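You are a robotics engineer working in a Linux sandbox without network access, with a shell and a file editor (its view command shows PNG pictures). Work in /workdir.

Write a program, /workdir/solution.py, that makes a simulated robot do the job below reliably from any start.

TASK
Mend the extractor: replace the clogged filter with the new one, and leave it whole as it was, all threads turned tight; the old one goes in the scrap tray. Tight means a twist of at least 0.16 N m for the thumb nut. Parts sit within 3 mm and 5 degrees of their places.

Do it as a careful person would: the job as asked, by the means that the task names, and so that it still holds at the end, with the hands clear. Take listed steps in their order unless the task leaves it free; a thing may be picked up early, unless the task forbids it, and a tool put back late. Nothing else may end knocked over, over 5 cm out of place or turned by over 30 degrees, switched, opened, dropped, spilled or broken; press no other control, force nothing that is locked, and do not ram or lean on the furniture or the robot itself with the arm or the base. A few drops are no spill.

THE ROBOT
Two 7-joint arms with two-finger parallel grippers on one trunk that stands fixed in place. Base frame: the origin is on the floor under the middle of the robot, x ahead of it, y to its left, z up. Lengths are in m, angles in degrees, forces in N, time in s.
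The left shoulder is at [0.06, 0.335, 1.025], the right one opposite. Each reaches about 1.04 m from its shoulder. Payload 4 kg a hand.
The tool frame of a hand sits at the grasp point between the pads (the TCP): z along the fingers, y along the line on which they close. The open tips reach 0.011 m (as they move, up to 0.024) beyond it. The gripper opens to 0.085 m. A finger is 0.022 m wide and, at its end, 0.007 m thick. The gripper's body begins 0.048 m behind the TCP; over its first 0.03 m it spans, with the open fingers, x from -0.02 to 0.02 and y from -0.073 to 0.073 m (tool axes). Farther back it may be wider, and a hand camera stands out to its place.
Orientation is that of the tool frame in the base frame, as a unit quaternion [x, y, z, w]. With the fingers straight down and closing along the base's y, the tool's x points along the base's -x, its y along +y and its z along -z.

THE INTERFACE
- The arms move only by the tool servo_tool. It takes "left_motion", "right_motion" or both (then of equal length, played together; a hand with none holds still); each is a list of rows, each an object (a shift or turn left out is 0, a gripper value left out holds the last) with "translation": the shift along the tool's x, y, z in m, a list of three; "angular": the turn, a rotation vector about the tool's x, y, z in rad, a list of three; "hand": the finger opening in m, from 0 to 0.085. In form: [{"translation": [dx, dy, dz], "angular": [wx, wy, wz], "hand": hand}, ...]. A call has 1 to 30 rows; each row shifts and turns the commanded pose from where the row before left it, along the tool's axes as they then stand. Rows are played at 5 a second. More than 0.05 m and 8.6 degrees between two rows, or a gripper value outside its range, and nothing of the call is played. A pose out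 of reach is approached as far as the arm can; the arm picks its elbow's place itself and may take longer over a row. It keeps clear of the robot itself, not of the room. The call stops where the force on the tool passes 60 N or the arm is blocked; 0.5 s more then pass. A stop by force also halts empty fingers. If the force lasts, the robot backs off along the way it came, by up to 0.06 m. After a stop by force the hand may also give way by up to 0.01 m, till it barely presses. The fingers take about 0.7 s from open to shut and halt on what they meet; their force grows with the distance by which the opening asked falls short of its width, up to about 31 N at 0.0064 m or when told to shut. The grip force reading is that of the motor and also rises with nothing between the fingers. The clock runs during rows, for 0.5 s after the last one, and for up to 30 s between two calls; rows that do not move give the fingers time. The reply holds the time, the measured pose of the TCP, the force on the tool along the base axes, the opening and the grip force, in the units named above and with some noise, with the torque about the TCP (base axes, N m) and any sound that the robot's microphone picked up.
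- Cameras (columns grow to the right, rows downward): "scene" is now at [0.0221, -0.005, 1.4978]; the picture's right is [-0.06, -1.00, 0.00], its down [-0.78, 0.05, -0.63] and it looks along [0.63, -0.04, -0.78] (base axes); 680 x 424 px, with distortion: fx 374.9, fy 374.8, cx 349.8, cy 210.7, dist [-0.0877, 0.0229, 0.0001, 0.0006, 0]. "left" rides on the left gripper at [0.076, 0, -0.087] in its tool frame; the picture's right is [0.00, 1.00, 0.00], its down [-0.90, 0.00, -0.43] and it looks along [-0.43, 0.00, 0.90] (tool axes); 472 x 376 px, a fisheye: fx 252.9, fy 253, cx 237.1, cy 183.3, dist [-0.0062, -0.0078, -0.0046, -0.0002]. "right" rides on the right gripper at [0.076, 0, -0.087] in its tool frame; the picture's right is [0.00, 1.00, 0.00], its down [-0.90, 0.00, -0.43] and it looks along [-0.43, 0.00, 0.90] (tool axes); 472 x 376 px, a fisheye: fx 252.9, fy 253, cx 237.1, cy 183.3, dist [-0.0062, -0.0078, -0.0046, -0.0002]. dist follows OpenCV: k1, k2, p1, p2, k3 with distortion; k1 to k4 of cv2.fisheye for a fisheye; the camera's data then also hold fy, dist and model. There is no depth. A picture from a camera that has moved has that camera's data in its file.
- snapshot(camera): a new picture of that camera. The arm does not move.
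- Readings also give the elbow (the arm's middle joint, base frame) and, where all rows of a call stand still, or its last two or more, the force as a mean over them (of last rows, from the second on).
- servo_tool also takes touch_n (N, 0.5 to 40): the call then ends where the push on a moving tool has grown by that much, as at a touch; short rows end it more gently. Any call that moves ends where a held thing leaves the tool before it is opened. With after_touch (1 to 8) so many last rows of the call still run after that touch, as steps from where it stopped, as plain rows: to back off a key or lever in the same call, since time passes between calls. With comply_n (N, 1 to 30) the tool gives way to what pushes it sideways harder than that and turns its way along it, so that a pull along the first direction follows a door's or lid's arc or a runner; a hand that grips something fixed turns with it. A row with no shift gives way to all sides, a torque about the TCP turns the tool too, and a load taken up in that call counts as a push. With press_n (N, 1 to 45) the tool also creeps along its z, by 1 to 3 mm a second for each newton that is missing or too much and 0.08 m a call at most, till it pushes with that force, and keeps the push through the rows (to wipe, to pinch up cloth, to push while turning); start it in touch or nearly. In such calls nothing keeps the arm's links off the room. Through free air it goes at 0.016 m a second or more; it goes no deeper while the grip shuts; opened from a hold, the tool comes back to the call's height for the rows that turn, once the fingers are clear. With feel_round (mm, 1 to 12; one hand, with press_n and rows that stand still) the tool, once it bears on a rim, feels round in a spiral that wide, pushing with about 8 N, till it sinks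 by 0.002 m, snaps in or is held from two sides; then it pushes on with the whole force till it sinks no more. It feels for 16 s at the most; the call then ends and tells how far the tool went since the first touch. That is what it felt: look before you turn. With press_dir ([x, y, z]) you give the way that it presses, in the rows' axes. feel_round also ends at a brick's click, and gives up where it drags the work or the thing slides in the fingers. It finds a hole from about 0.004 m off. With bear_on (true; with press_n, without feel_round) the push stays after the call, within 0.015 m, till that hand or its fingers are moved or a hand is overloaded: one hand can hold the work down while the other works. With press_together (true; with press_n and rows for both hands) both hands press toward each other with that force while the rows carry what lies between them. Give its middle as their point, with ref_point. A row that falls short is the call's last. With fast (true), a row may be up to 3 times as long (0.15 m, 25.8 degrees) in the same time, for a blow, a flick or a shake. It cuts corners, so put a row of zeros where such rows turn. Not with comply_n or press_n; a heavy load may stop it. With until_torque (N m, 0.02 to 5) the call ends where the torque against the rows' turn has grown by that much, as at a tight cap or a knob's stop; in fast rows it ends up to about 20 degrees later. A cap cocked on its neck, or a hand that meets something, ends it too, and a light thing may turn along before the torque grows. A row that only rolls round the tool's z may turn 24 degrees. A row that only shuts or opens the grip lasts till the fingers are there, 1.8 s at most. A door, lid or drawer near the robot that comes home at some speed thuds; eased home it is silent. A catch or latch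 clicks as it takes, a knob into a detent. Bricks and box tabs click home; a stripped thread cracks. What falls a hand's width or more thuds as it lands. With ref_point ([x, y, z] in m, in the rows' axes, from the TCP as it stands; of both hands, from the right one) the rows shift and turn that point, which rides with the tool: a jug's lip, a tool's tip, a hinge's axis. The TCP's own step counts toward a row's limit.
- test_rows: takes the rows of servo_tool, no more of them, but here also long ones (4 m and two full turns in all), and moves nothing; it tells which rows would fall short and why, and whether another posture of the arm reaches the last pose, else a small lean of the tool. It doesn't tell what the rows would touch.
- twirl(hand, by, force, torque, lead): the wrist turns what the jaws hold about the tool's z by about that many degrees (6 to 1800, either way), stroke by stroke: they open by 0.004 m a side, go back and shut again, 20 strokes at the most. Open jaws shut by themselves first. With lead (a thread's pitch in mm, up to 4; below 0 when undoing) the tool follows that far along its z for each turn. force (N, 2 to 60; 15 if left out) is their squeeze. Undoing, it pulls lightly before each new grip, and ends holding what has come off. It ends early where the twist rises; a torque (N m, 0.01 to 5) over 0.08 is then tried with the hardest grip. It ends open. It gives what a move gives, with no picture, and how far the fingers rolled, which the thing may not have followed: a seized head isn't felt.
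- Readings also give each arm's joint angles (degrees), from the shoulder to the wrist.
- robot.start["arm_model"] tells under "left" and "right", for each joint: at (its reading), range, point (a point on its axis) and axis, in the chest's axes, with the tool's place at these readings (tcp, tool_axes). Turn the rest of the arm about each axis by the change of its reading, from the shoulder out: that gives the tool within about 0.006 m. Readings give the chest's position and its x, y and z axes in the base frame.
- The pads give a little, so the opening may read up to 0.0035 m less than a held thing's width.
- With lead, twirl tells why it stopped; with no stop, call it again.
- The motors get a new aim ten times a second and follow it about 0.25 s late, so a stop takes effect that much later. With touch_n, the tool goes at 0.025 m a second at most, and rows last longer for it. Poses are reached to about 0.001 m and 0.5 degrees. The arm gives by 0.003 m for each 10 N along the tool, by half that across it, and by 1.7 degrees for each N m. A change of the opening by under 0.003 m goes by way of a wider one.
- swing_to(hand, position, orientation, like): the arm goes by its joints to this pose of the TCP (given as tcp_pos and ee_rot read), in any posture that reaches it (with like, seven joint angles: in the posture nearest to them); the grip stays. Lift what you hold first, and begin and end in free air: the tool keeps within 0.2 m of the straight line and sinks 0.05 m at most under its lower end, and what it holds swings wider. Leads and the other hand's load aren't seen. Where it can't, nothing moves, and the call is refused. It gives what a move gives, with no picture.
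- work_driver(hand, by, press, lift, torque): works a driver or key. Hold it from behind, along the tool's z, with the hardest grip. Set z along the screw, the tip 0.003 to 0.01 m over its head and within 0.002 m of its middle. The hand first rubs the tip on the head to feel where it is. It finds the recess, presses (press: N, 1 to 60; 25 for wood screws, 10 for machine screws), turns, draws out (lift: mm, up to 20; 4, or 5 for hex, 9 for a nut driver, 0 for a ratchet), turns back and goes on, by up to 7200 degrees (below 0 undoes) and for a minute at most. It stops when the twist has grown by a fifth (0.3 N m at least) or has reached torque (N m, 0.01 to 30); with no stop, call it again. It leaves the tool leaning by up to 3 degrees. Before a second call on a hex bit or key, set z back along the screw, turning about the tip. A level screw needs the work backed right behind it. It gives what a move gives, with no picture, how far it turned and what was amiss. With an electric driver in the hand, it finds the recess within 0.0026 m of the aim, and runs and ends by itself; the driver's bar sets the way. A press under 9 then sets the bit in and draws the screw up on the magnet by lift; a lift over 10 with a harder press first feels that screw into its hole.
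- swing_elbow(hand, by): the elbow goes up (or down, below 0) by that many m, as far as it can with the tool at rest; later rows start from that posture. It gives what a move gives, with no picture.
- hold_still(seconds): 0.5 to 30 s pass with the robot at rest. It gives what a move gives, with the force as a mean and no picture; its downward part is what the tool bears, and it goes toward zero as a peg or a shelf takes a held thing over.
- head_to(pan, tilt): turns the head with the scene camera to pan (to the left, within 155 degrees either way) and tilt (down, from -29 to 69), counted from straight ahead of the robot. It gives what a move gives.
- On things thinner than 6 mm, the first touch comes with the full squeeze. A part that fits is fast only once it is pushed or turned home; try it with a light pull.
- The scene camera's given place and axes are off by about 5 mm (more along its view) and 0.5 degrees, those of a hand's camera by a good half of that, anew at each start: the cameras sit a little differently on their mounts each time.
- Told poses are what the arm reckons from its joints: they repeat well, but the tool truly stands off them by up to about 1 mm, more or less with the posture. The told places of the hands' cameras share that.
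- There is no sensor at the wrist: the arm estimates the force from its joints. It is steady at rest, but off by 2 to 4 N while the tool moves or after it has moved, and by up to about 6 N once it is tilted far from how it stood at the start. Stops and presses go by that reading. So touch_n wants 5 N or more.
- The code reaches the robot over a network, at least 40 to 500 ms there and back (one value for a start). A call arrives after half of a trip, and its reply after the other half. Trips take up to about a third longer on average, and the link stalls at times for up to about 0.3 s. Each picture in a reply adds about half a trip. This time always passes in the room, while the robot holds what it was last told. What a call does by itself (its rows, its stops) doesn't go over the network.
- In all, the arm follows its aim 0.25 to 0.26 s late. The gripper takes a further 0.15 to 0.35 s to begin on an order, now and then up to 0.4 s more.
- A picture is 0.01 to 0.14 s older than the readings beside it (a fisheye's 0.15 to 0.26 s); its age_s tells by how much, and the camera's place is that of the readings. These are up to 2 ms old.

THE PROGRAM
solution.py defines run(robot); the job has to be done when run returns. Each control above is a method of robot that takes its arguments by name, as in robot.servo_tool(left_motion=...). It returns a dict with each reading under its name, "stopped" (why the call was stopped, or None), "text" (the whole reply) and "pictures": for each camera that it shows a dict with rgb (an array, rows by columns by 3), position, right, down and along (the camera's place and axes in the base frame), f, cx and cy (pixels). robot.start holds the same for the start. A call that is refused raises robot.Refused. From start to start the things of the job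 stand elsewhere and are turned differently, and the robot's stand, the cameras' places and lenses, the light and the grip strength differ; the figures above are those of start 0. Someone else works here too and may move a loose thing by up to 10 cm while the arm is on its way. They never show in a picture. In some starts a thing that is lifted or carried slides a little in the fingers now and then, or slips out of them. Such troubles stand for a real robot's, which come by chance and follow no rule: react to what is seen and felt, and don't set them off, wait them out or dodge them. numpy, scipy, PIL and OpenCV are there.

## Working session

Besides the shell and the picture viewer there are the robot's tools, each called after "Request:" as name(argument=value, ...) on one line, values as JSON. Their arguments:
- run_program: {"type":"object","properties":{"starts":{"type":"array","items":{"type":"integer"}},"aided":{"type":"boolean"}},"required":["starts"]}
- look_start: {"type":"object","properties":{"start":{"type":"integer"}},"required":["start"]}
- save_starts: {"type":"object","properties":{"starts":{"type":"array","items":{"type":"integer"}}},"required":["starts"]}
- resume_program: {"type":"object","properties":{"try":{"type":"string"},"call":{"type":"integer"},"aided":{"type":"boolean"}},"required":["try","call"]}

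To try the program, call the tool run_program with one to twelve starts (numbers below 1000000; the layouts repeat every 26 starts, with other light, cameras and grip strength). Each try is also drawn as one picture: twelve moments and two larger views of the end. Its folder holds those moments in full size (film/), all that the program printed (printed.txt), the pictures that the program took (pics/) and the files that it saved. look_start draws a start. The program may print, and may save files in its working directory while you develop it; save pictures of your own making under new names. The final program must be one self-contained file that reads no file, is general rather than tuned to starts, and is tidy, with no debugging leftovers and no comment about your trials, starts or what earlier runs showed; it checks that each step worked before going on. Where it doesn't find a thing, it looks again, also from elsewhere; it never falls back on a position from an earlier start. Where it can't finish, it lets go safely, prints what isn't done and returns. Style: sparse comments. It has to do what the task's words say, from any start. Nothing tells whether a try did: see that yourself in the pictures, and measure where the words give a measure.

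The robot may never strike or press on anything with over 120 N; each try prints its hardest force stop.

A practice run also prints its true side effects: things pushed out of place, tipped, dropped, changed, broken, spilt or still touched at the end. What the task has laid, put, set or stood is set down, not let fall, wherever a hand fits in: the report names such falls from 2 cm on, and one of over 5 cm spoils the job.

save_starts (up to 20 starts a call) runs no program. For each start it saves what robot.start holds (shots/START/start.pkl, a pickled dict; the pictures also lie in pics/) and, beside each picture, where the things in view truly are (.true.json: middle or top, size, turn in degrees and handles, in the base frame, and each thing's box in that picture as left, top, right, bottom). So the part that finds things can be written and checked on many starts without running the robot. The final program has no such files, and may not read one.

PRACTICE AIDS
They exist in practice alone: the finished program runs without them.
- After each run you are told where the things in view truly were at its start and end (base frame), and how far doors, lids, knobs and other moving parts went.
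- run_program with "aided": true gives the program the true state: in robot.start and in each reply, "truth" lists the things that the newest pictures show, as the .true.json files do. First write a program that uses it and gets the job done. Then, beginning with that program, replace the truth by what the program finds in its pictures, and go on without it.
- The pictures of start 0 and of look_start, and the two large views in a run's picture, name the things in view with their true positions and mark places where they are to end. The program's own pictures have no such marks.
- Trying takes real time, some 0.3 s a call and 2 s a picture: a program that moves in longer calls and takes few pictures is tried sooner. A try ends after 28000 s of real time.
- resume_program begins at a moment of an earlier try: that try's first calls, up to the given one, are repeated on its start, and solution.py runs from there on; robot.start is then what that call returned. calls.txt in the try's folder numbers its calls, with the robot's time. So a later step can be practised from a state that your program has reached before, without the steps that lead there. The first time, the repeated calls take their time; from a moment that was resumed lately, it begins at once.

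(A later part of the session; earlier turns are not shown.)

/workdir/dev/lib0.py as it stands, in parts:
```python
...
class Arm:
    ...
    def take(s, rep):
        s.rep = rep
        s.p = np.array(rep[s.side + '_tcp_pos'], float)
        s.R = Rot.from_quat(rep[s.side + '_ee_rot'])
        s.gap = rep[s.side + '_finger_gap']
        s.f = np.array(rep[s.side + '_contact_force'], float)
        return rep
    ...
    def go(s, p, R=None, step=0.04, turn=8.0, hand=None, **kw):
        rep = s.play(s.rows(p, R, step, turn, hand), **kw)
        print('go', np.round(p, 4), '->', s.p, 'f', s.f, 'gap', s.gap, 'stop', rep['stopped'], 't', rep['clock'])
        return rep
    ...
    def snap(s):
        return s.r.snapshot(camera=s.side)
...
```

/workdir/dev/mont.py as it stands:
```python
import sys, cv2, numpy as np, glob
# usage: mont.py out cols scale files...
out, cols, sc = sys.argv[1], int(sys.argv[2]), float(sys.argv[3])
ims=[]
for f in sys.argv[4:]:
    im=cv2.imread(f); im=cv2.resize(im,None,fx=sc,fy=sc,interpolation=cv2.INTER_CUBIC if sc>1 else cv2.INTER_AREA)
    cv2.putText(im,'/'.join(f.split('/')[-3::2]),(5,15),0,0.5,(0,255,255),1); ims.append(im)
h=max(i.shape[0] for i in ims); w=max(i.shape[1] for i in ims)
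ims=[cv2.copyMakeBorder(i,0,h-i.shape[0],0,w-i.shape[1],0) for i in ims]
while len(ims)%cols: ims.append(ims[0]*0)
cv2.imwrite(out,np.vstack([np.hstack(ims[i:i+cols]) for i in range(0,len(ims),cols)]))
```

```bash
cd /workdir; head -75 runs/004_start0/printed.txt; cat runs/004_start0/calls.txt; python3 dev/mont.py dev/m.png 3 1.4 $(ls runs/004_start0/pics/*right.png | tail -8 | head -3) $(ls runs/004_start0/pics/*right.png | tail -1)
```

```text
go [0.45 0.4  1.1 ] -> [0.4496 0.4004 1.1   ] f [-1.2  1.5 -0.2] gap 0.0851 stop None t 2.0
go [ 0.52 -0.08  0.8 ] -> [ 0.5202 -0.0804  0.8   ] f [ 0.6  0.1 -0.2] gap 0.0 stop None t 5.3
go [ 0.52  -0.08   0.775] -> [ 0.5205 -0.0795  0.7748] f [ 0.9  1.2 -1.9] gap 0.0 stop None t 6.4
go [ 0.52  -0.08   0.755] -> [ 0.5202 -0.08    0.7636] f [-1.   0.3  0.6] gap 0.0 stop stopped in row 8 (right hand): the force on the tool changed by as much as was asked; the commanded pose now lies on the row's line, as far along as the tool got t 9.6
clock: 9.6
right_tcp_pos: [0.5202, -0.08, 0.7636]
right_ee_rot: [0.706, 0.708, -0.001, 0.0]
right_contact_force: [-1.0, 0.3, 0.6]
right_torque: [-0.1, -0.19, 0.0]
right_finger_gap: 0.0
right_grip_force: 25.3
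right_joint angles: [16.5, 50.3, -20.3, 89.2, 22.4, 44.7, 44.0]
right_elbow: [0.3711, -0.2439, 1.2948]
right joints allow a turn about the tool's z of: [280.0, -160.0]
stopped in row 8 (right hand): the force on the tool changed by as much as was asked; the commanded pose now lies on the row's line, as far along as the tool got
clock: 11.1
right_tcp_pos: [0.5203, -0.0798, 0.7636]
right_ee_rot: [0.706, 0.708, -0.001, 0.0]
right_contact_force: [-0.6, 0.7, 0.2]
right_mean force: [-0.64, 0.58, 0.29]
right_torque: [-0.11, -0.2, 0.01]
right_finger_gap: 0.0
right_grip_force: 25.5
right_joint angles: [16.5, 50.3, -20.3, 89.2, 22.4, 44.6, 44.0]
right_elbow: [0.3711, -0.2439, 1.2948]
go [ 0.52 -0.08  0.9 ] -> [ 0.5194 -0.0796  0.8993] f [ 0.4  1.3 -0.9] gap 0.0448 stop None t 13.5
go [ 0.648 -0.028  0.9  ] -> [ 0.6482 -0.0281  0.9006] f [-1.2  0.6 -1.4] gap 0.0448 stop None t 16.0
go [ 0.648 -0.028  0.85 ] -> [ 0.6482 -0.0287  0.8497] f [-0.3  0.4 -1.1] gap 0.0448 stop None t 17.3
go [ 0.648 -0.028  0.85 ] -> [ 0.648  -0.0276  0.8498] f [-0.3  0.4 -0.7] gap 0.0448 stop None t 18.4
    new filter [0.57, -0.232, 0.752] 46.0 0 [0.74, 0.764]
    filter guard [0.648, 0.045, 0.83] -90.0 0 [0.818, 0.842]
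    thumb nut [0.648, 0.118, 0.831] -90.0 0 [0.822, 0.84]
    thumb nut [0.648, -0.028, 0.831] -90.0 0 [0.822, 0.84]
    clogged filter [0.648, 0.045, 0.804] -90.0 0 [0.792, 0.816]
    fume extractor [0.648, 0.045, 0.787] -90.0 0 [0.74, 0.834]
clock: 60.5
right_tcp_pos: [0.6482, -0.0283, 0.8513]
right_ee_rot: [0.706, 0.708, -0.003, -0.003]
right_contact_force: [0.8, 0.3, -0.2]
right_mean force: [0.84, 0.47, -0.25]
right_torque: [-0.06, 0.03, 0.01]
right_finger_gap: 0.0388
right_grip_force: 0.0
right_joint angles: [21.1, 60.0, -17.5, 45.9, 15.3, 76.1, 56.2]
right_elbow: [0.4008, -0.204, 1.2371]
fingers rolled: -360.0
strokes: 4
    new filter [0.57, -0.232, 0.752] 46.0 0 [0.74, 0.764]
    filter guard [0.648, 0.045, 0.83] -90.0 0 [0.818, 0.842]
    thumb nut [0.648, 0.118, 0.831] -90.0 0 [0.822, 0.84]
    thumb nut [0.648, -0.028, 0.832] -90.0 0 [0.823, 0.841]
    clogged filter [0.648, 0.045, 0.804] -90.0 0 [0.792, 0.816]
    fume extractor [0.648, 0.045, 0.787] -90.0 0 [0.74, 0.834]
clock: 102.6
right_tcp_pos: [0.6483, -0.0282, 0.8526]
right_ee_rot: [0.705, 0.71, -0.005, -0.005]
right_contact_force: [0.0, 0.2, -0.6]
right_mean force: [-0.05, -0.03, -0.64]
right_torque: [-0.14, -0.01, 0.01]
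right_finger_gap: 0.0388
right_grip_force: 0.1
right_joint angles: [21.8, 60.1, -15.5, 45.2, 13.4, 76.7, 57.4]
right_elbow: [0.4, -0.2001, 1.236]
fingers rolled: -360.0
strokes: 4
    new filter [0.57, -0.232, 0.752] 46.0 0 [0.74, 0.764]
    filter guard [0.648, 0.045, 0.83] -90.0 0 [0.818, 0.842]
    thumb nut [0.648, 0.118, 0.831] -90.0 0 [0.822, 0.84]
    thumb nut [0.648, -0.028, 0.833] -90.0 0 [0.824, 0.842]
    clogged filter [0.648, 0.045, 0.804] -90.0 0 [0.792, 0.816]
    fume extractor [0.648, 0.045, 0.787] -90.0 0 [0.74, 0.834]
clock: 144.8
right_tcp_pos: [0.6482, -0.0281, 0.8534]
right_ee_rot: [0.703, 0.711, -0.007, -0.004]
right_contact_force: [0.9, 0.3, -0.7]
1 2.0 s servo_tool
2 5.3 s servo_tool
3 6.4 s servo_tool
4 6.8 s snapshot
5 9.6 s servo_tool
6 11.1 s hold_still
7 13.5 s servo_tool
8 16.0 s servo_tool
9 17.3 s servo_tool
10 18.4 s servo_tool
11 18.8 s snapshot
12 60.5 s twirl
13 60.9 s snapshot
14 102.6 s twirl
15 103.0 s snapshot
16 144.8 s twirl
17 145.2 s snapshot
18 187.2 s twirl
19 187.6 s snapshot
20 229.0 s twirl
21 229.4 s snapshot
22 271.1 s twirl
23 271.5 s snapshot
```

View /workdir/dev/m.png

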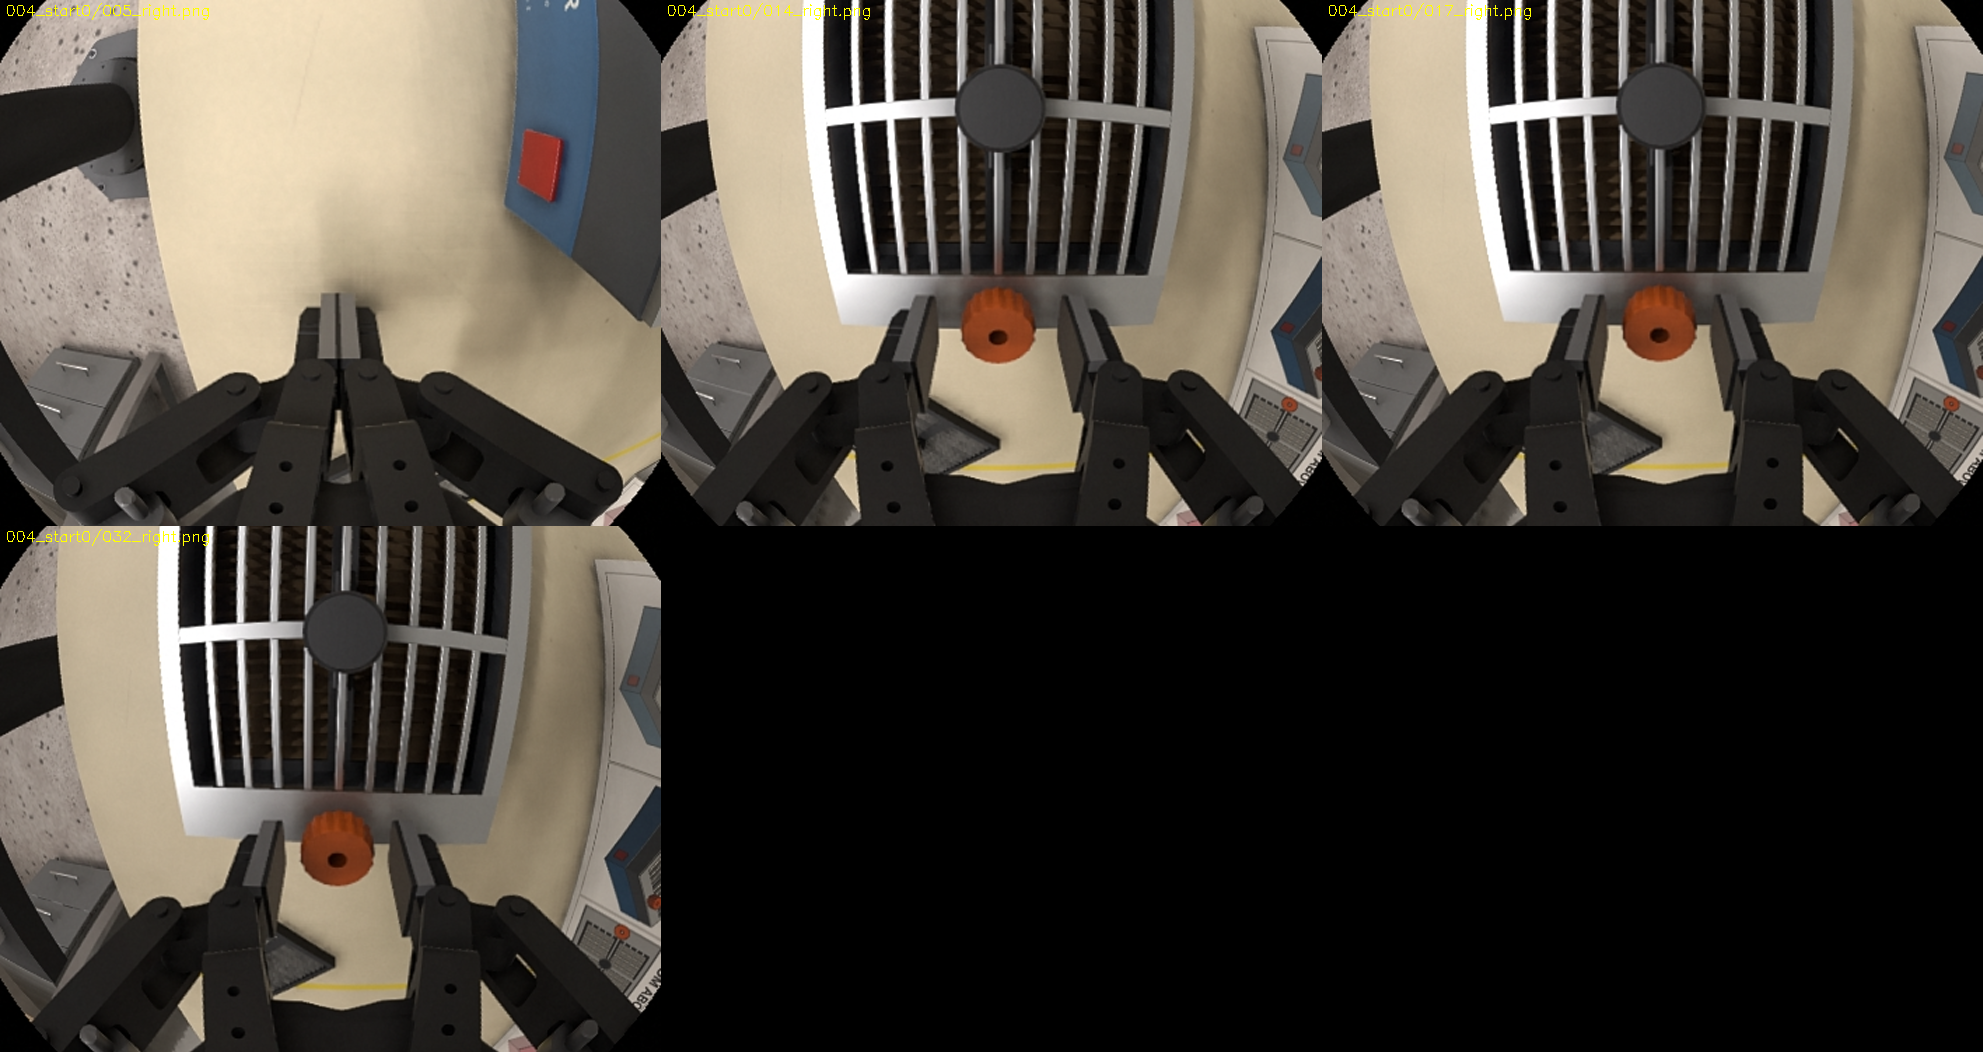

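```bash
cd /workdir; cat >> dev/lib0.py <<'E'
def short(rep, side='right'):
    print('\n'.join(l for l in rep['text'].split('\n') if not l.startswith(('left_' if side=='right' else 'right_', 'chest', 'head'))))
def tr(rep):
    for t in rep['truth']:
        if any(k in t['name'] for k in ['filter','nut','extractor']): print('   ', t['name'], t['centre'], t['yaw'], t['tilt'], t['foot_top_z'])
E
cat dev/lib0.py > solution.py; cat >> solution.py <<'E'
import time
def run(robot):
    A = Arm(robot, 'right')
    for i in range(8):
        t=time.time()
        rep = A.take(robot.twirl(hand='right', by=-360, force=30, lead=-1.0))
        print('real', time.time()-t)
        short(rep)
        tr(A.snap())
        if A.gap < 0.03: break
    A.go(A.p+[0,0,0.02], step=0.005); tr(A.snap())
E
```

```text
(no output)
```

Request:
resume_program(try="004_start0", call=22, aided=true)

```text
start 0: the program ran to its end; ended at 283 s after 4 calls; force stops 0; side effects: fx nut1 is still touched; picture: runs/005_start0/film.png
truly, at the start (base frame, m): new filter middle [0.57, -0.232, 0.752], turned 46.0 degrees; filter guard middle [0.648, 0.045, 0.83], turned -90.0 degrees; thumb nut middle [0.648, 0.118, 0.831], turned -90.0 degrees; thumb nut middle [0.648, -0.028, 0.831], turned -90.0 degrees; clogged filter middle [0.648, 0.045, 0.804], turned -90.0 degrees; scrap top [0.607, 0.272, 0.744], turned -86.0 degrees; scrap tray middle [0.607, 0.272, 0.755], turned -86.0 degrees; pink mailer left inner wall middle [0.598, -0.39, 0.741], turned to -0.0 degrees (shut 90.0, open 0.0); fume extractor middle [0.648, 0.045, 0.787], turned -90.0 degrees; pink mailer left front ear middle [0.52, -0.459, 0.741], turned to -0.0 degrees (shut 90.0, open 0.0); pink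 mailer left wall top middle [0.598, -0.42, 0.741], turned to -0.0 degrees (shut 90.0, open 0.0)
truly, at the end (base frame, m): new filter middle [0.57, -0.232, 0.752], turned 46.0 degrees; filter guard middle [0.648, 0.045, 0.83], turned -90.0 degrees; thumb nut middle [0.648, 0.118, 0.831], turned -90.0 degrees; thumb nut middle [0.648, -0.028, 0.862], turned 19.0 degrees; clogged filter middle [0.648, 0.045, 0.804], turned -90.0 degrees; scrap top [0.607, 0.272, 0.744], turned -86.0 degrees; fume extractor middle [0.648, 0.045, 0.787], turned -90.0 degrees; leaflet middle [0.951, -0.065, 0.873], turned -77.0 degrees; scrap tray middle [0.607, 0.272, 0.755], turned -86.0 degrees; green lead middle [0.523, 0.522, 0.742]; pink mailer left inner wall middle [0.598, -0.39, 0.741], turned to -0.0 degrees (shut 90.0, open 0.0); red lead middle [0.623, 0.522, 0.742]; pink mailer left wall top middle [0.598, -0.42, 0.741], turned to -0.0 degrees (shut 90.0, open 0.0); green plug middle [0.501, 0.644, 0.746], turned -86.0 degrees; green plug middle [0.545, 0.644, 0.746], turned -98.0 degrees; pink mailer left outer wall middle [0.598, -0.451, 0.741], turned to -0.0 degrees (shut 90.0, open 0.0)
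truly, parts that move: pink mailer left inner wall turns from 90 (shut) to 0 (open) degrees: -0 at the start, -0 to -0 on the way, -0 at the end; pink mailer left front ear turns from 90 (shut) to 0 (open) degrees: -0 at the start, -0 to -0 on the way, -0 at the end; pink mailer left wall top turns from 90 (shut) to 0 (open) degrees: -0 at the start, -0 to -0 on the way, -0 at the end; pink mailer left outer wall turns from 90 (shut) to 0 (open) degrees: -0 at the start, -0 to -0 on the way, -0 at the end; pink mailer left back ear turns from 90 (shut) to 0 (open) degrees: 0 at the start, 0 to 0 on the way, 0 at the end
real 11.360563516616821
clock: 279.6
right_tcp_pos: [0.6481, -0.0282, 0.8628]
right_ee_rot: [-0.187, 0.982, 0.0, -0.011]
right_contact_force: [1.3, -0.4, -0.1]
right_torque: [-0.01, 0.04, -0.02]
right_finger_gap: 0.0259
right_grip_force: 30.8
right_joint angles: [17.0, 62.5, -33.1, 43.0, 28.8, 81.3, 162.5]
right_elbow: [0.4168, -0.228, 1.2221]
fingers rolled: -110.0
strokes: 2
stopped: it has come off its thread and is still held
    new filter [0.57, -0.232, 0.752] 46.0 0 [0.74, 0.764]
    filter guard [0.648, 0.045, 0.83] -90.0 0 [0.818, 0.842]
    thumb nut [0.648, 0.118, 0.831] -90.0 0 [0.822, 0.84]
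    thumb nut [0.648, -0.028, 0.842] 19.0 2 [0.833, 0.852]
    clogged filter [0.648, 0.045, 0.804] -90.0 0 [0.792, 0.816]
    fume extractor [0.648, 0.045, 0.787] -90.0 0 [0.74, 0.834]
go [ 0.6481 -0.0282  0.8828] -> [ 0.6483 -0.0281  0.8826] f [-0.4  0.5 -1.6] gap 0.0259 stop None t 282.1
    new filter [0.57, -0.232, 0.752] 46.0 0 [0.74, 0.764]
    filter guard [0.648, 0.045, 0.83] -90.0 0 [0.818, 0.842]
    thumb nut [0.648, 0.118, 0.831] -90.0 0 [0.822, 0.84]
    thumb nut [0.648, -0.028, 0.862] 19.0 2 [0.853, 0.872]
    clogged filter [0.648, 0.045, 0.804] -90.0 0 [0.792, 0.816]
    fume extractor [0.648, 0.045, 0.787] -90.0 0 [0.74, 0.834]
```

```bash
cd /workdir; cat runs/005*/printed.txt
```

```text
real 11.360563516616821
clock: 279.6
right_tcp_pos: [0.6481, -0.0282, 0.8628]
right_ee_rot: [-0.187, 0.982, 0.0, -0.011]
right_contact_force: [1.3, -0.4, -0.1]
right_torque: [-0.01, 0.04, -0.02]
right_finger_gap: 0.0259
right_grip_force: 30.8
right_joint angles: [17.0, 62.5, -33.1, 43.0, 28.8, 81.3, 162.5]
right_elbow: [0.4168, -0.228, 1.2221]
fingers rolled: -110.0
strokes: 2
stopped: it has come off its thread and is still held
    new filter [0.57, -0.232, 0.752] 46.0 0 [0.74, 0.764]
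    filter guard [0.648, 0.045, 0.83] -90.0 0 [0.818, 0.842]
    thumb nut [0.648, 0.118, 0.831] -90.0 0 [0.822, 0.84]
    thumb nut [0.648, -0.028, 0.842] 19.0 2 [0.833, 0.852]
    clogged filter [0.648, 0.045, 0.804] -90.0 0 [0.792, 0.816]
    fume extractor [0.648, 0.045, 0.787] -90.0 0 [0.74, 0.834]
go [ 0.6481 -0.0282  0.8828] -> [ 0.6483 -0.0281  0.8826] f [-0.4  0.5 -1.6] gap 0.0259 stop None t 282.1
    new filter [0.57, -0.232, 0.752] 46.0 0 [0.74, 0.764]
    filter guard [0.648, 0.045, 0.83] -90.0 0 [0.818, 0.842]
    thumb nut [0.648, 0.118, 0.831] -90.0 0 [0.822, 0.84]
    thumb nut [0.648, -0.028, 0.862] 19.0 2 [0.853, 0.872]
    clogged filter [0.648, 0.045, 0.804] -90.0 0 [0.792, 0.816]
    fume extractor [0.648, 0.045, 0.787] -90.0 0 [0.74, 0.834]
```

```bash
cd /workdir; cat > dev/top.py <<'E'
import pickle, json, numpy as np, cv2
def project(pic, P):
    P=np.asarray(P,float); d=P-pic['position']
    x,y,z=d@pic['right'],d@pic['down'],d@pic['along']
    k=pic['dist']
    if pic['model']=='fisheye':
        r=np.hypot(x,y)+1e-12; t=np.arctan2(r,z); t2=t*t
        s=t*(1+t2*(k[0]+t2*(k[1]+t2*(k[2]+t2*k[3]))))/r
        u,v=x*s,y*s
    else:
        a,b=x/z,y/z; r2=a*a+b*b; s=1+r2*(k[0]+r2*(k[1]+r2*k[4]))
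        u=a*s+2*k[2]*a*b+k[3]*(r2+2*a*a); v=b*s+k[2]*(r2+2*b*b)+2*k[3]*a*b
    return np.stack([pic['cx']+pic['f']*u,pic['cy']+pic['fy']*v],-1)
def plan(pic,z,x0,x1,y0,y1,res):
    X,Y=np.meshgrid(np.arange(x1,x0,-res),np.arange(y1,y0,-res),indexing='ij')
    uv=project(pic,np.stack([X,Y,X*0+z],-1)).astype('f4')
    return cv2.remap(pic['rgb'],uv[...,0],uv[...,1],cv2.INTER_CUBIC)
def load(f):
    pic=json.load(open(f[:-4]+'.json'))
    for k in ['position','right','down','along','dist']: pic[k]=np.array(pic[k])
    pic['rgb']=cv2.imread(f)[:,:,::-1].copy()
    return pic
if __name__=='__main__':
    ims=[]
    for i in range(0,26,2):
        s=pickle.load(open(f'shots/{i}/start.pkl','rb'))
        g=[t for t in json.load(open(f'shots/{i}/pics/000_scene.true.json'))['things'] if t['name']=='filter guard'][0]['centre']
        im=plan(s['pictures']['scene'],0.74,g[0]-0.3,g[0]+0.4,g[1]-0.55,g[1]+0.45,0.002)[:350,:500,::-1].copy()
        for a in range(0,350,50): cv2.line(im,(0,a),(499,a),(0,255,0),1)
        for a in range(25,500,50): cv2.line(im,(a,0),(a,349),(0,255,0),1)
        ims.append(im)
    cv2.imwrite('dev/m.png',np.vstack([np.hstack(ims[r*4:r*4+4]) for r in range(3)]))
E
python3 dev/top.py
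cat > dev/lib0.py <<'E'
import numpy as np, cv2, pickle
from scipy.spatial.transform import Rotation as Rot

def down(yaw=0.0, lean=0.0):
    return Rot.from_euler('z', yaw, degrees=True) * Rot.from_euler('y', 180 + lean, degrees=True)

class Arm:
    def __init__(s, robot, side):
        s.r, s.side = robot, side
        s.take(robot.start); s.sync()
    def sync(s):
        s.cp, s.cR = s.p.copy(), s.R
    def take(s, rep):
        s.rep = rep
        s.p = np.array(rep[s.side + '_tcp_pos'], float)
        s.R = Rot.from_quat(rep[s.side + '_ee_rot'])
        s.gap = rep[s.side + '_finger_gap']
        s.f = np.array(rep[s.side + '_contact_force'], float)
        s.t = np.array(rep[s.side + '_torque'], float)
        s.q = np.array(rep[s.side + '_joint angles'], float)
        return rep
    def rows(s, p, R=None, step=0.04, turn=8.0, hand=None):
        R = s.cR if R is None else R
        p = np.array(p, float)
        rv = (s.cR.inv() * R).as_rotvec()
        n = int(max(1, np.ceil(np.linalg.norm(p - s.cp) / step), np.ceil(np.degrees(np.linalg.norm(rv)) / turn)))
        out = []
        for i in range(n):
            Ri = s.cR * Rot.from_rotvec(rv * i / n)
            row = dict(translation=Ri.inv().apply((p - s.cp) / n).tolist(), angular=(rv / n).tolist())
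            if hand is not None: row['hand'] = hand
            out.append(row)
        return out
    def play(s, rows, **kw):
        for i in range(0, len(rows), 30):
            rep = s.take(s.r.servo_tool(**{s.side + '_motion': rows[i:i + 30]}, **kw))
            for r in rows[i:i+30]:
                s.cp = s.cp + s.cR.apply(r.get('translation', [0, 0, 0]))
                s.cR = s.cR * Rot.from_rotvec(r.get('angular', [0, 0, 0]))
            if rep['stopped']:
                s.sync(); break
        return rep
    def log(s, tag):
        print(tag, 'cmd', np.round(s.cp, 4), 'err mm', np.round((s.p - s.cp) * 1000, 1), 'rot', np.round(np.degrees((s.R * s.cR.inv()).as_rotvec()), 1), 'f', s.f, 'tq', s.t, 'gap', s.gap, 'q', s.q, 't', s.rep['clock'], s.rep['stopped'] or '', s.rep.get('sound', ''))
    def go(s, p, R=None, step=0.04, turn=8.0, hand=None, **kw):
        rep = s.play(s.rows(p, R, step, turn, hand), **kw)
        s.log('go')
        return rep
    def grip(s, w):
        rep = s.play([dict(hand=w)])
        s.log('grip %.1f' % rep[s.side + '_grip_force'])
        return rep
    def roll(s, deg, rise=0.0, rate=24, **kw):
        n = int(np.ceil(abs(deg) / rate - 1e-6))
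        row = dict(angular=[0, 0, np.radians(deg / n) * 0.9999])
        if rise: row['translation'] = [0, 0, -rise / n]
        rep = s.play([row] * n, **kw)
        s.log('roll %d' % deg)
        return rep
    def snap(s):
        return s.r.snapshot(camera=s.side)
def truth(rep, name):
    return [t for t in rep['truth'] if t['name'] == name]
def short(rep, side='right'):
    print('\n'.join(l for l in rep['text'].split('\n') if not l.startswith(('left_' if side=='right' else 'right_', 'chest', 'head'))))
def tr(rep):
    print('   ', '; '.join('%s %s %s %s' % (t['name'], t['centre'], t['yaw'], t['tilt']) for t in rep['truth'] if any(k in t['name'] for k in ['filter','nut','extractor'])))
E
cat dev/lib0.py > solution.py; cat >> solution.py <<'E'

def undo(A, xy, park, sgn):
    A.go([*xy, 0.89], down(-90 * sgn), hand=0.04)
    A.go([*xy, 0.850], step=0.02)
    A.snap()
    q7 = A.q[6] * sgn      # grows with base yaw
    A.roll(q7 + 150)
    for i in range(10):
        A.grip(0.0)
        try:
            A.roll(-300, rise=300 / 360 * 0.001)
        except A.r.Refused as e:
            print('refused', e)
            A.roll(-300); A.go(A.cp + [0, 0, 300 / 360 * 0.001])
        if i >= 5:
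            z = A.cp.copy()
            A.go(z + [0, 0, 0.002])
            tr(A.snap())
            if i >= 7 and A.f[2] > -3.5: break
            A.go(z)
        A.grip(0.036)
        A.roll(300)
    A.go(A.cp + [0, 0, 0.025], step=0.01); tr(A.snap())
    A.roll(sgn * A.q[6])
    A.go([*park, A.cp[2]]); 
    A.go([*park, 0.775]); tr(A.snap())
    A.go([*park, 0.764], step=0.002, touch_n=5); tr(A.snap())
    A.grip(0.045)
    A.go([*park, 0.80]); tr(A.snap())
    A.go([*park, 0.9]); tr(A.snap())

def run(robot):
    L, A = Arm(robot, 'left'), Arm(robot, 'right')
    L.go([0.42, 0.38, 1.05], down(90))
    undo(A, (0.648, -0.028), (0.52, -0.06), 1)
    A.go([0.42, -0.38, 1.05], down(-90))
    undo(L, (0.648, 0.118), (0.52, 0.11), -1)
E
```

```text
(no output)
```

View /workdir/dev/m.png

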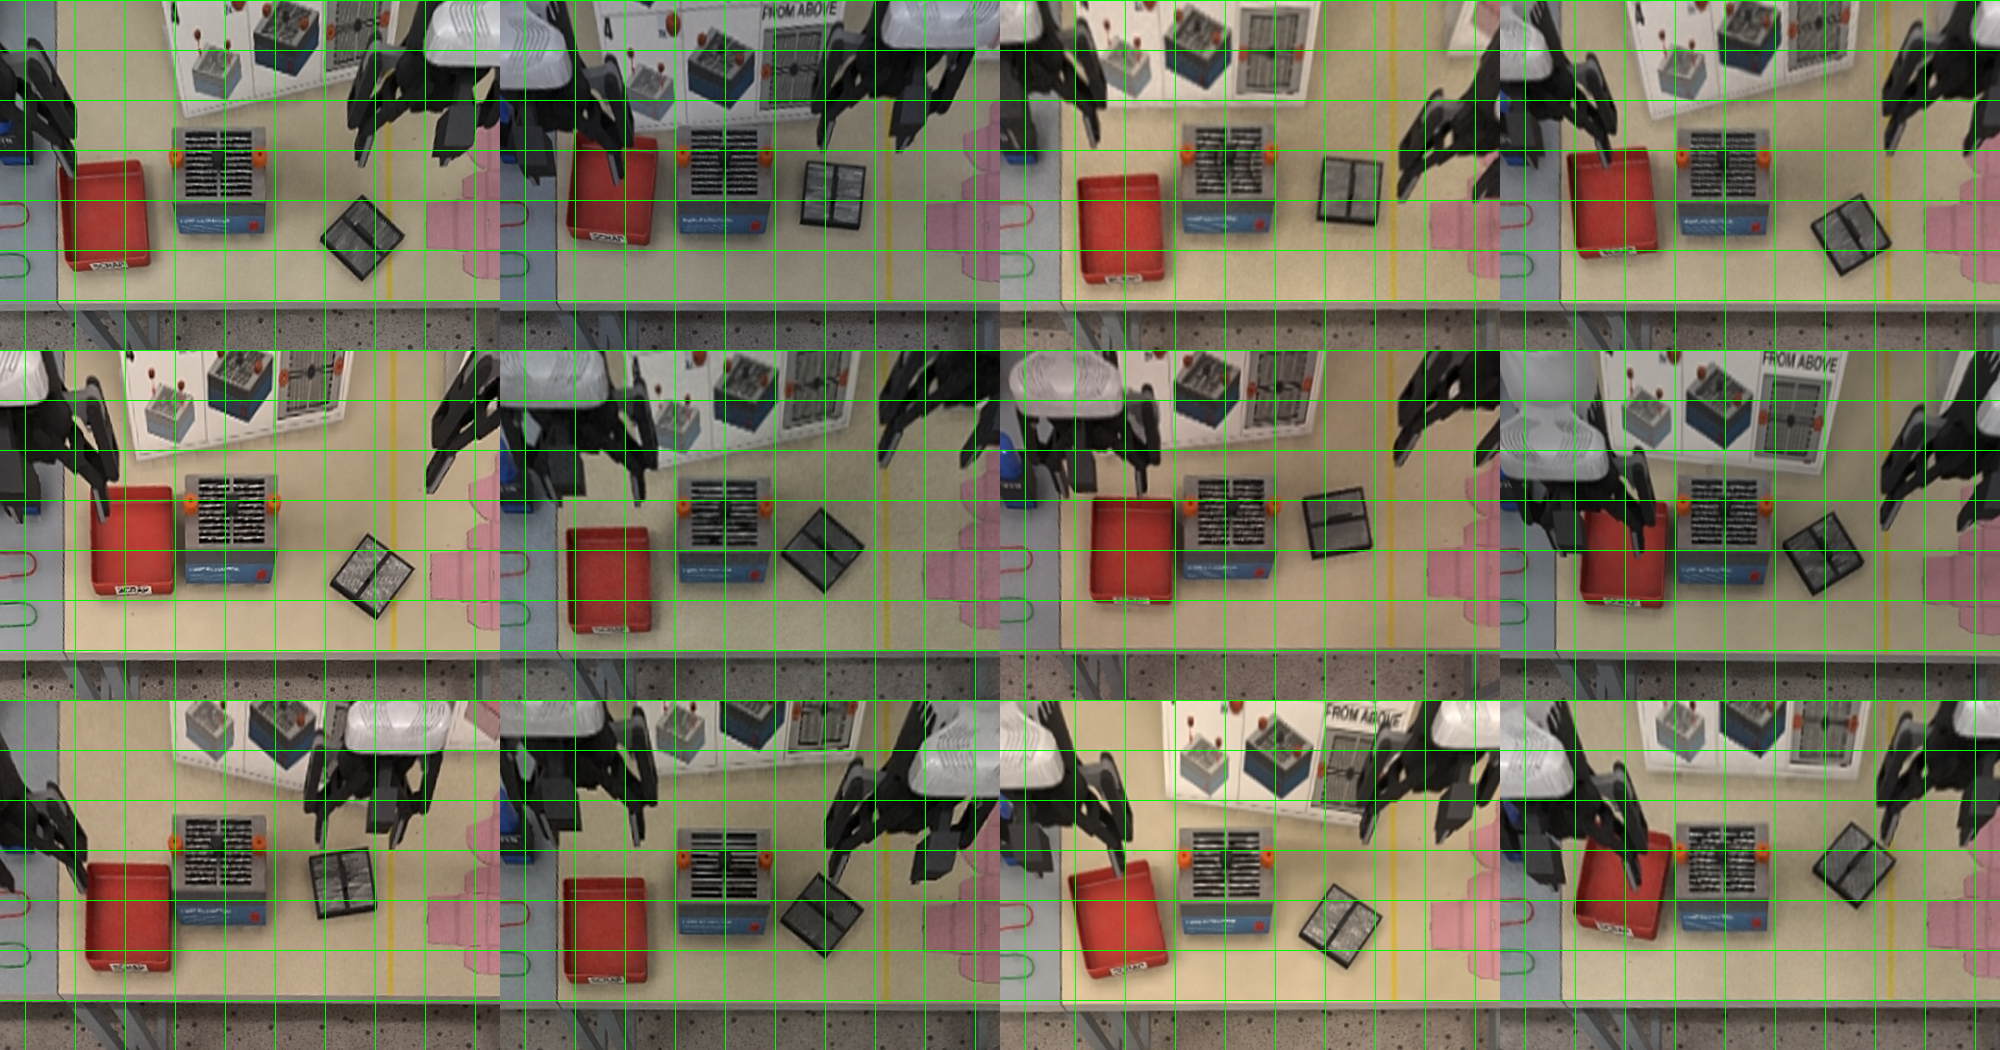

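Request:
run_program(starts=[0], aided=true)

```text
start 0: the program ran to its end; ended at 288 s after 112 calls; force stops 0; side effects: none; picture: runs/006_start0/film.png
truly, at the start (base frame, m): new filter middle [0.57, -0.232, 0.752], turned 46.0 degrees; filter guard middle [0.648, 0.045, 0.83], turned -90.0 degrees; thumb nut middle [0.648, 0.118, 0.831], turned -90.0 degrees; thumb nut middle [0.648, -0.028, 0.831], turned -90.0 degrees; clogged filter middle [0.648, 0.045, 0.804], turned -90.0 degrees; scrap top [0.607, 0.272, 0.744], turned -86.0 degrees; scrap tray middle [0.607, 0.272, 0.755], turned -86.0 degrees; pink mailer left inner wall middle [0.598, -0.39, 0.741], turned to -0.0 degrees (shut 90.0, open 0.0); fume extractor middle [0.648, 0.045, 0.787], turned -90.0 degrees; pink mailer left front ear middle [0.52, -0.459, 0.741], turned to -0.0 degrees (shut 90.0, open 0.0); pink mailer left wall top middle [0.598, -0.42, 0.741], turned to -0.0 degrees (shut 90.0, open 0.0)
truly, at the end (base frame, m): new filter middle [0.57, -0.232, 0.752], turned 46.0 degrees; filter guard middle [0.649, 0.045, 0.83], turned -90.0 degrees; thumb nut middle [0.519, 0.109, 0.749], turned 24.0 degrees; thumb nut middle [0.521, -0.06, 0.749], turned 3.0 degrees; clogged filter middle [0.649, 0.045, 0.804], turned -90.0 degrees; scrap top [0.607, 0.272, 0.744], turned -86.0 degrees; fume extractor middle [0.649, 0.045, 0.787], turned -90.0 degrees; scrap tray middle [0.607, 0.272, 0.755], turned -86.0 degrees; pink mailer left front ear middle [0.52, -0.459, 0.741], turned to -0.0 degrees (shut 90.0, open 0.0); pink mailer left inner wall middle [0.598, -0.39, 0.741], turned to -0.0 degrees (shut 90.0, open 0.0); pink mailer left wall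 top middle [0.598, -0.42, 0.741], turned to -0.0 degrees (shut 90.0, open 0.0); pink mailer left outer wall middle [0.598, -0.451, 0.741], turned to -0.0 degrees (shut 90.0, open 0.0); pink mailer front wall middle [0.519, -0.565, 0.741], turned to 0.0 degrees (shut 90.0, open 0.0); pink mailer middle [0.598, -0.565, 0.741], turned -90.0 degrees; pink mailer left back ear middle [0.676, -0.459, 0.741], turned to 0.0 degrees (shut 90.0, open 0.0); pink mailer right front ear middle [0.52, -0.671, 0.741], turned to -0.0 degrees (shut 90.0, open 0.0)
truly, parts that move: pink mailer left inner wall turns from 90 (shut) to 0 (open) degrees: -0 at the start, -0 to -0 on the way, -0 at the end; pink mailer left front ear turns from 90 (shut) to 0 (open) degrees: -0 at the start, -0 to -0 on the way, -0 at the end; pink mailer left wall top turns from 90 (shut) to 0 (open) degrees: -0 at the start, -0 to -0 on the way, -0 at the end; pink mailer left outer wall turns from 90 (shut) to 0 (open) degrees: -0 at the start, -0 to -0 on the way, -0 at the end; pink mailer front wall turns from 90 (shut) to 0 (open) degrees: 0 at the start, 0 to 0 on the way, 0 at the end; pink mailer left back ear turns from 90 (shut) to 0 (open) degrees: 0 at the start, 0 to 0 on the way, 0 at the end; pink mailer right front ear turns from 90 (shut) to 0 (open) degrees: -0 at the start, -0 to -0 on the way, -0 at the end
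90.0 0; fume extractor [0.649, 0.045, 0.787] -90.0 0
roll 119 cmd [0.648  0.118  0.8837] err mm [0.6 0.7 4.1] rot [-0.2 -0.1  0.2] f [-0.2  3.7  0. ] tq [-0.52  0.06 -0.05] gap 0.0252 q [ 12.5  51.8 -17.1  56.6  13.8  73.1 -35.2] t 275.6  
go cmd [0.52   0.11   0.8837] err mm [ 0.6 -0.2  4.4] rot [-0.2 -0.4  0.3] f [ 2.2  1.6 -1.3] tq [-0.19  0.55 -0.17] gap 0.0252 q [ 14.7  36.9 -17.6  86.8  12.3  57.8 -43.4] t 277.3  
go cmd [0.52  0.11  0.775] err mm [ 0.6 -0.2  4.2] rot [-0.3 -0.1  0.3] f [ 1.1  2.2 -2.2] tq [-0.39  0.23  0.21] gap 0.0252 q [ 15.9  46.5 -15.4  92.3  16.1  43.2 -46.5] t 278.8  
    new filter [0.57, -0.232, 0.752] 46.0 0; filter guard [0.649, 0.045, 0.83] -90.0 0; thumb nut [0.519, 0.109, 0.756] 24.0 1; thumb nut [0.521, -0.06, 0.749] 3.0 0; clogged filter [0.649, 0.045, 0.804] -90.0 0; fume extractor [0.649, 0.045, 0.787] -90.0 0
go cmd [0.5205 0.1099 0.7722] err mm [0. 0. 0.] rot [0. 0. 0.] f [ 0.   4.  -0.4] tq [-0.55  0.1   0.17] gap 0.0252 q [ 16.1  47.2 -15.1  92.5  16.3  42.3 -46.6] t 281.7 stopped in row 6 (left hand): the force on the tool changed by as much as was asked; the commanded pose now lies on the row's line, as far along as the tool got 
    new filter [0.57, -0.232, 0.752] 46.0 0; filter guard [0.649, 0.045, 0.83] -90.0 0; thumb nut [0.519, 0.109, 0.749] 24.0 0; thumb nut [0.521, -0.06, 0.749] 3.0 0; clogged filter [0.649, 0.045, 0.804] -90.0 0; fume extractor [0.649, 0.045, 0.787] -90.0 0
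grip 0.0 cmd [0.5205 0.1099 0.7722] err mm [0. 0. 0.] rot [0. 0. 0.] f [ 0.1  3.9 -0.3] tq [-0.52  0.1   0.16] gap 0.0451 q [ 16.1  47.2 -15.1  92.4  16.3  42.3 -46.6] t 284.2  
go cmd [0.52 0.11 0.8 ] err mm [0.9 0.3 0.6] rot [-0.1 -0.1  0. ] f [ 1.2  4.4 -2.5] tq [-0.66  0.28  0.  ] gap 0.0451 q [ 15.7  44.4 -15.8  91.7  15.3  45.8 -45.8] t 285.3  
    new filter [0.57, -0.232, 0.752] 46.0 0; filter guard [0.649, 0.045, 0.83] -90.0 0; thumb nut [0.519, 0.109, 0.749] 24.0 0; thumb nut [0.521, -0.06, 0.749] 3.0 0; clogged filter [0.649, 0.045, 0.804] -90.0 0; fume extractor [0.649, 0.045, 0.787] -90.0 0
go cmd [0.52 0.11 0.9 ] err mm [ 0.4  0.5 -0.6] rot [-0.1 -0.1  0. ] f [ 0.2  2.2 -2.2] tq [-0.15  0.11 -0.08] gap 0.0451 q [ 14.5  36.1 -17.7  86.   11.9  59.5 -43. ] t 287.4  
    new filter [0.57, -0.232, 0.752] 46.0 0; filter guard [0.649, 0.045, 0.83] -90.0 0; thumb nut [0.519, 0.109, 0.749] 24.0 0; thumb nut [0.521, -0.06, 0.749] 3.0 0; clogged filter [0.649, 0.045, 0.804] -90.0 0; fume extractor [0.649, 0.045, 0.787] -90.0 0
```

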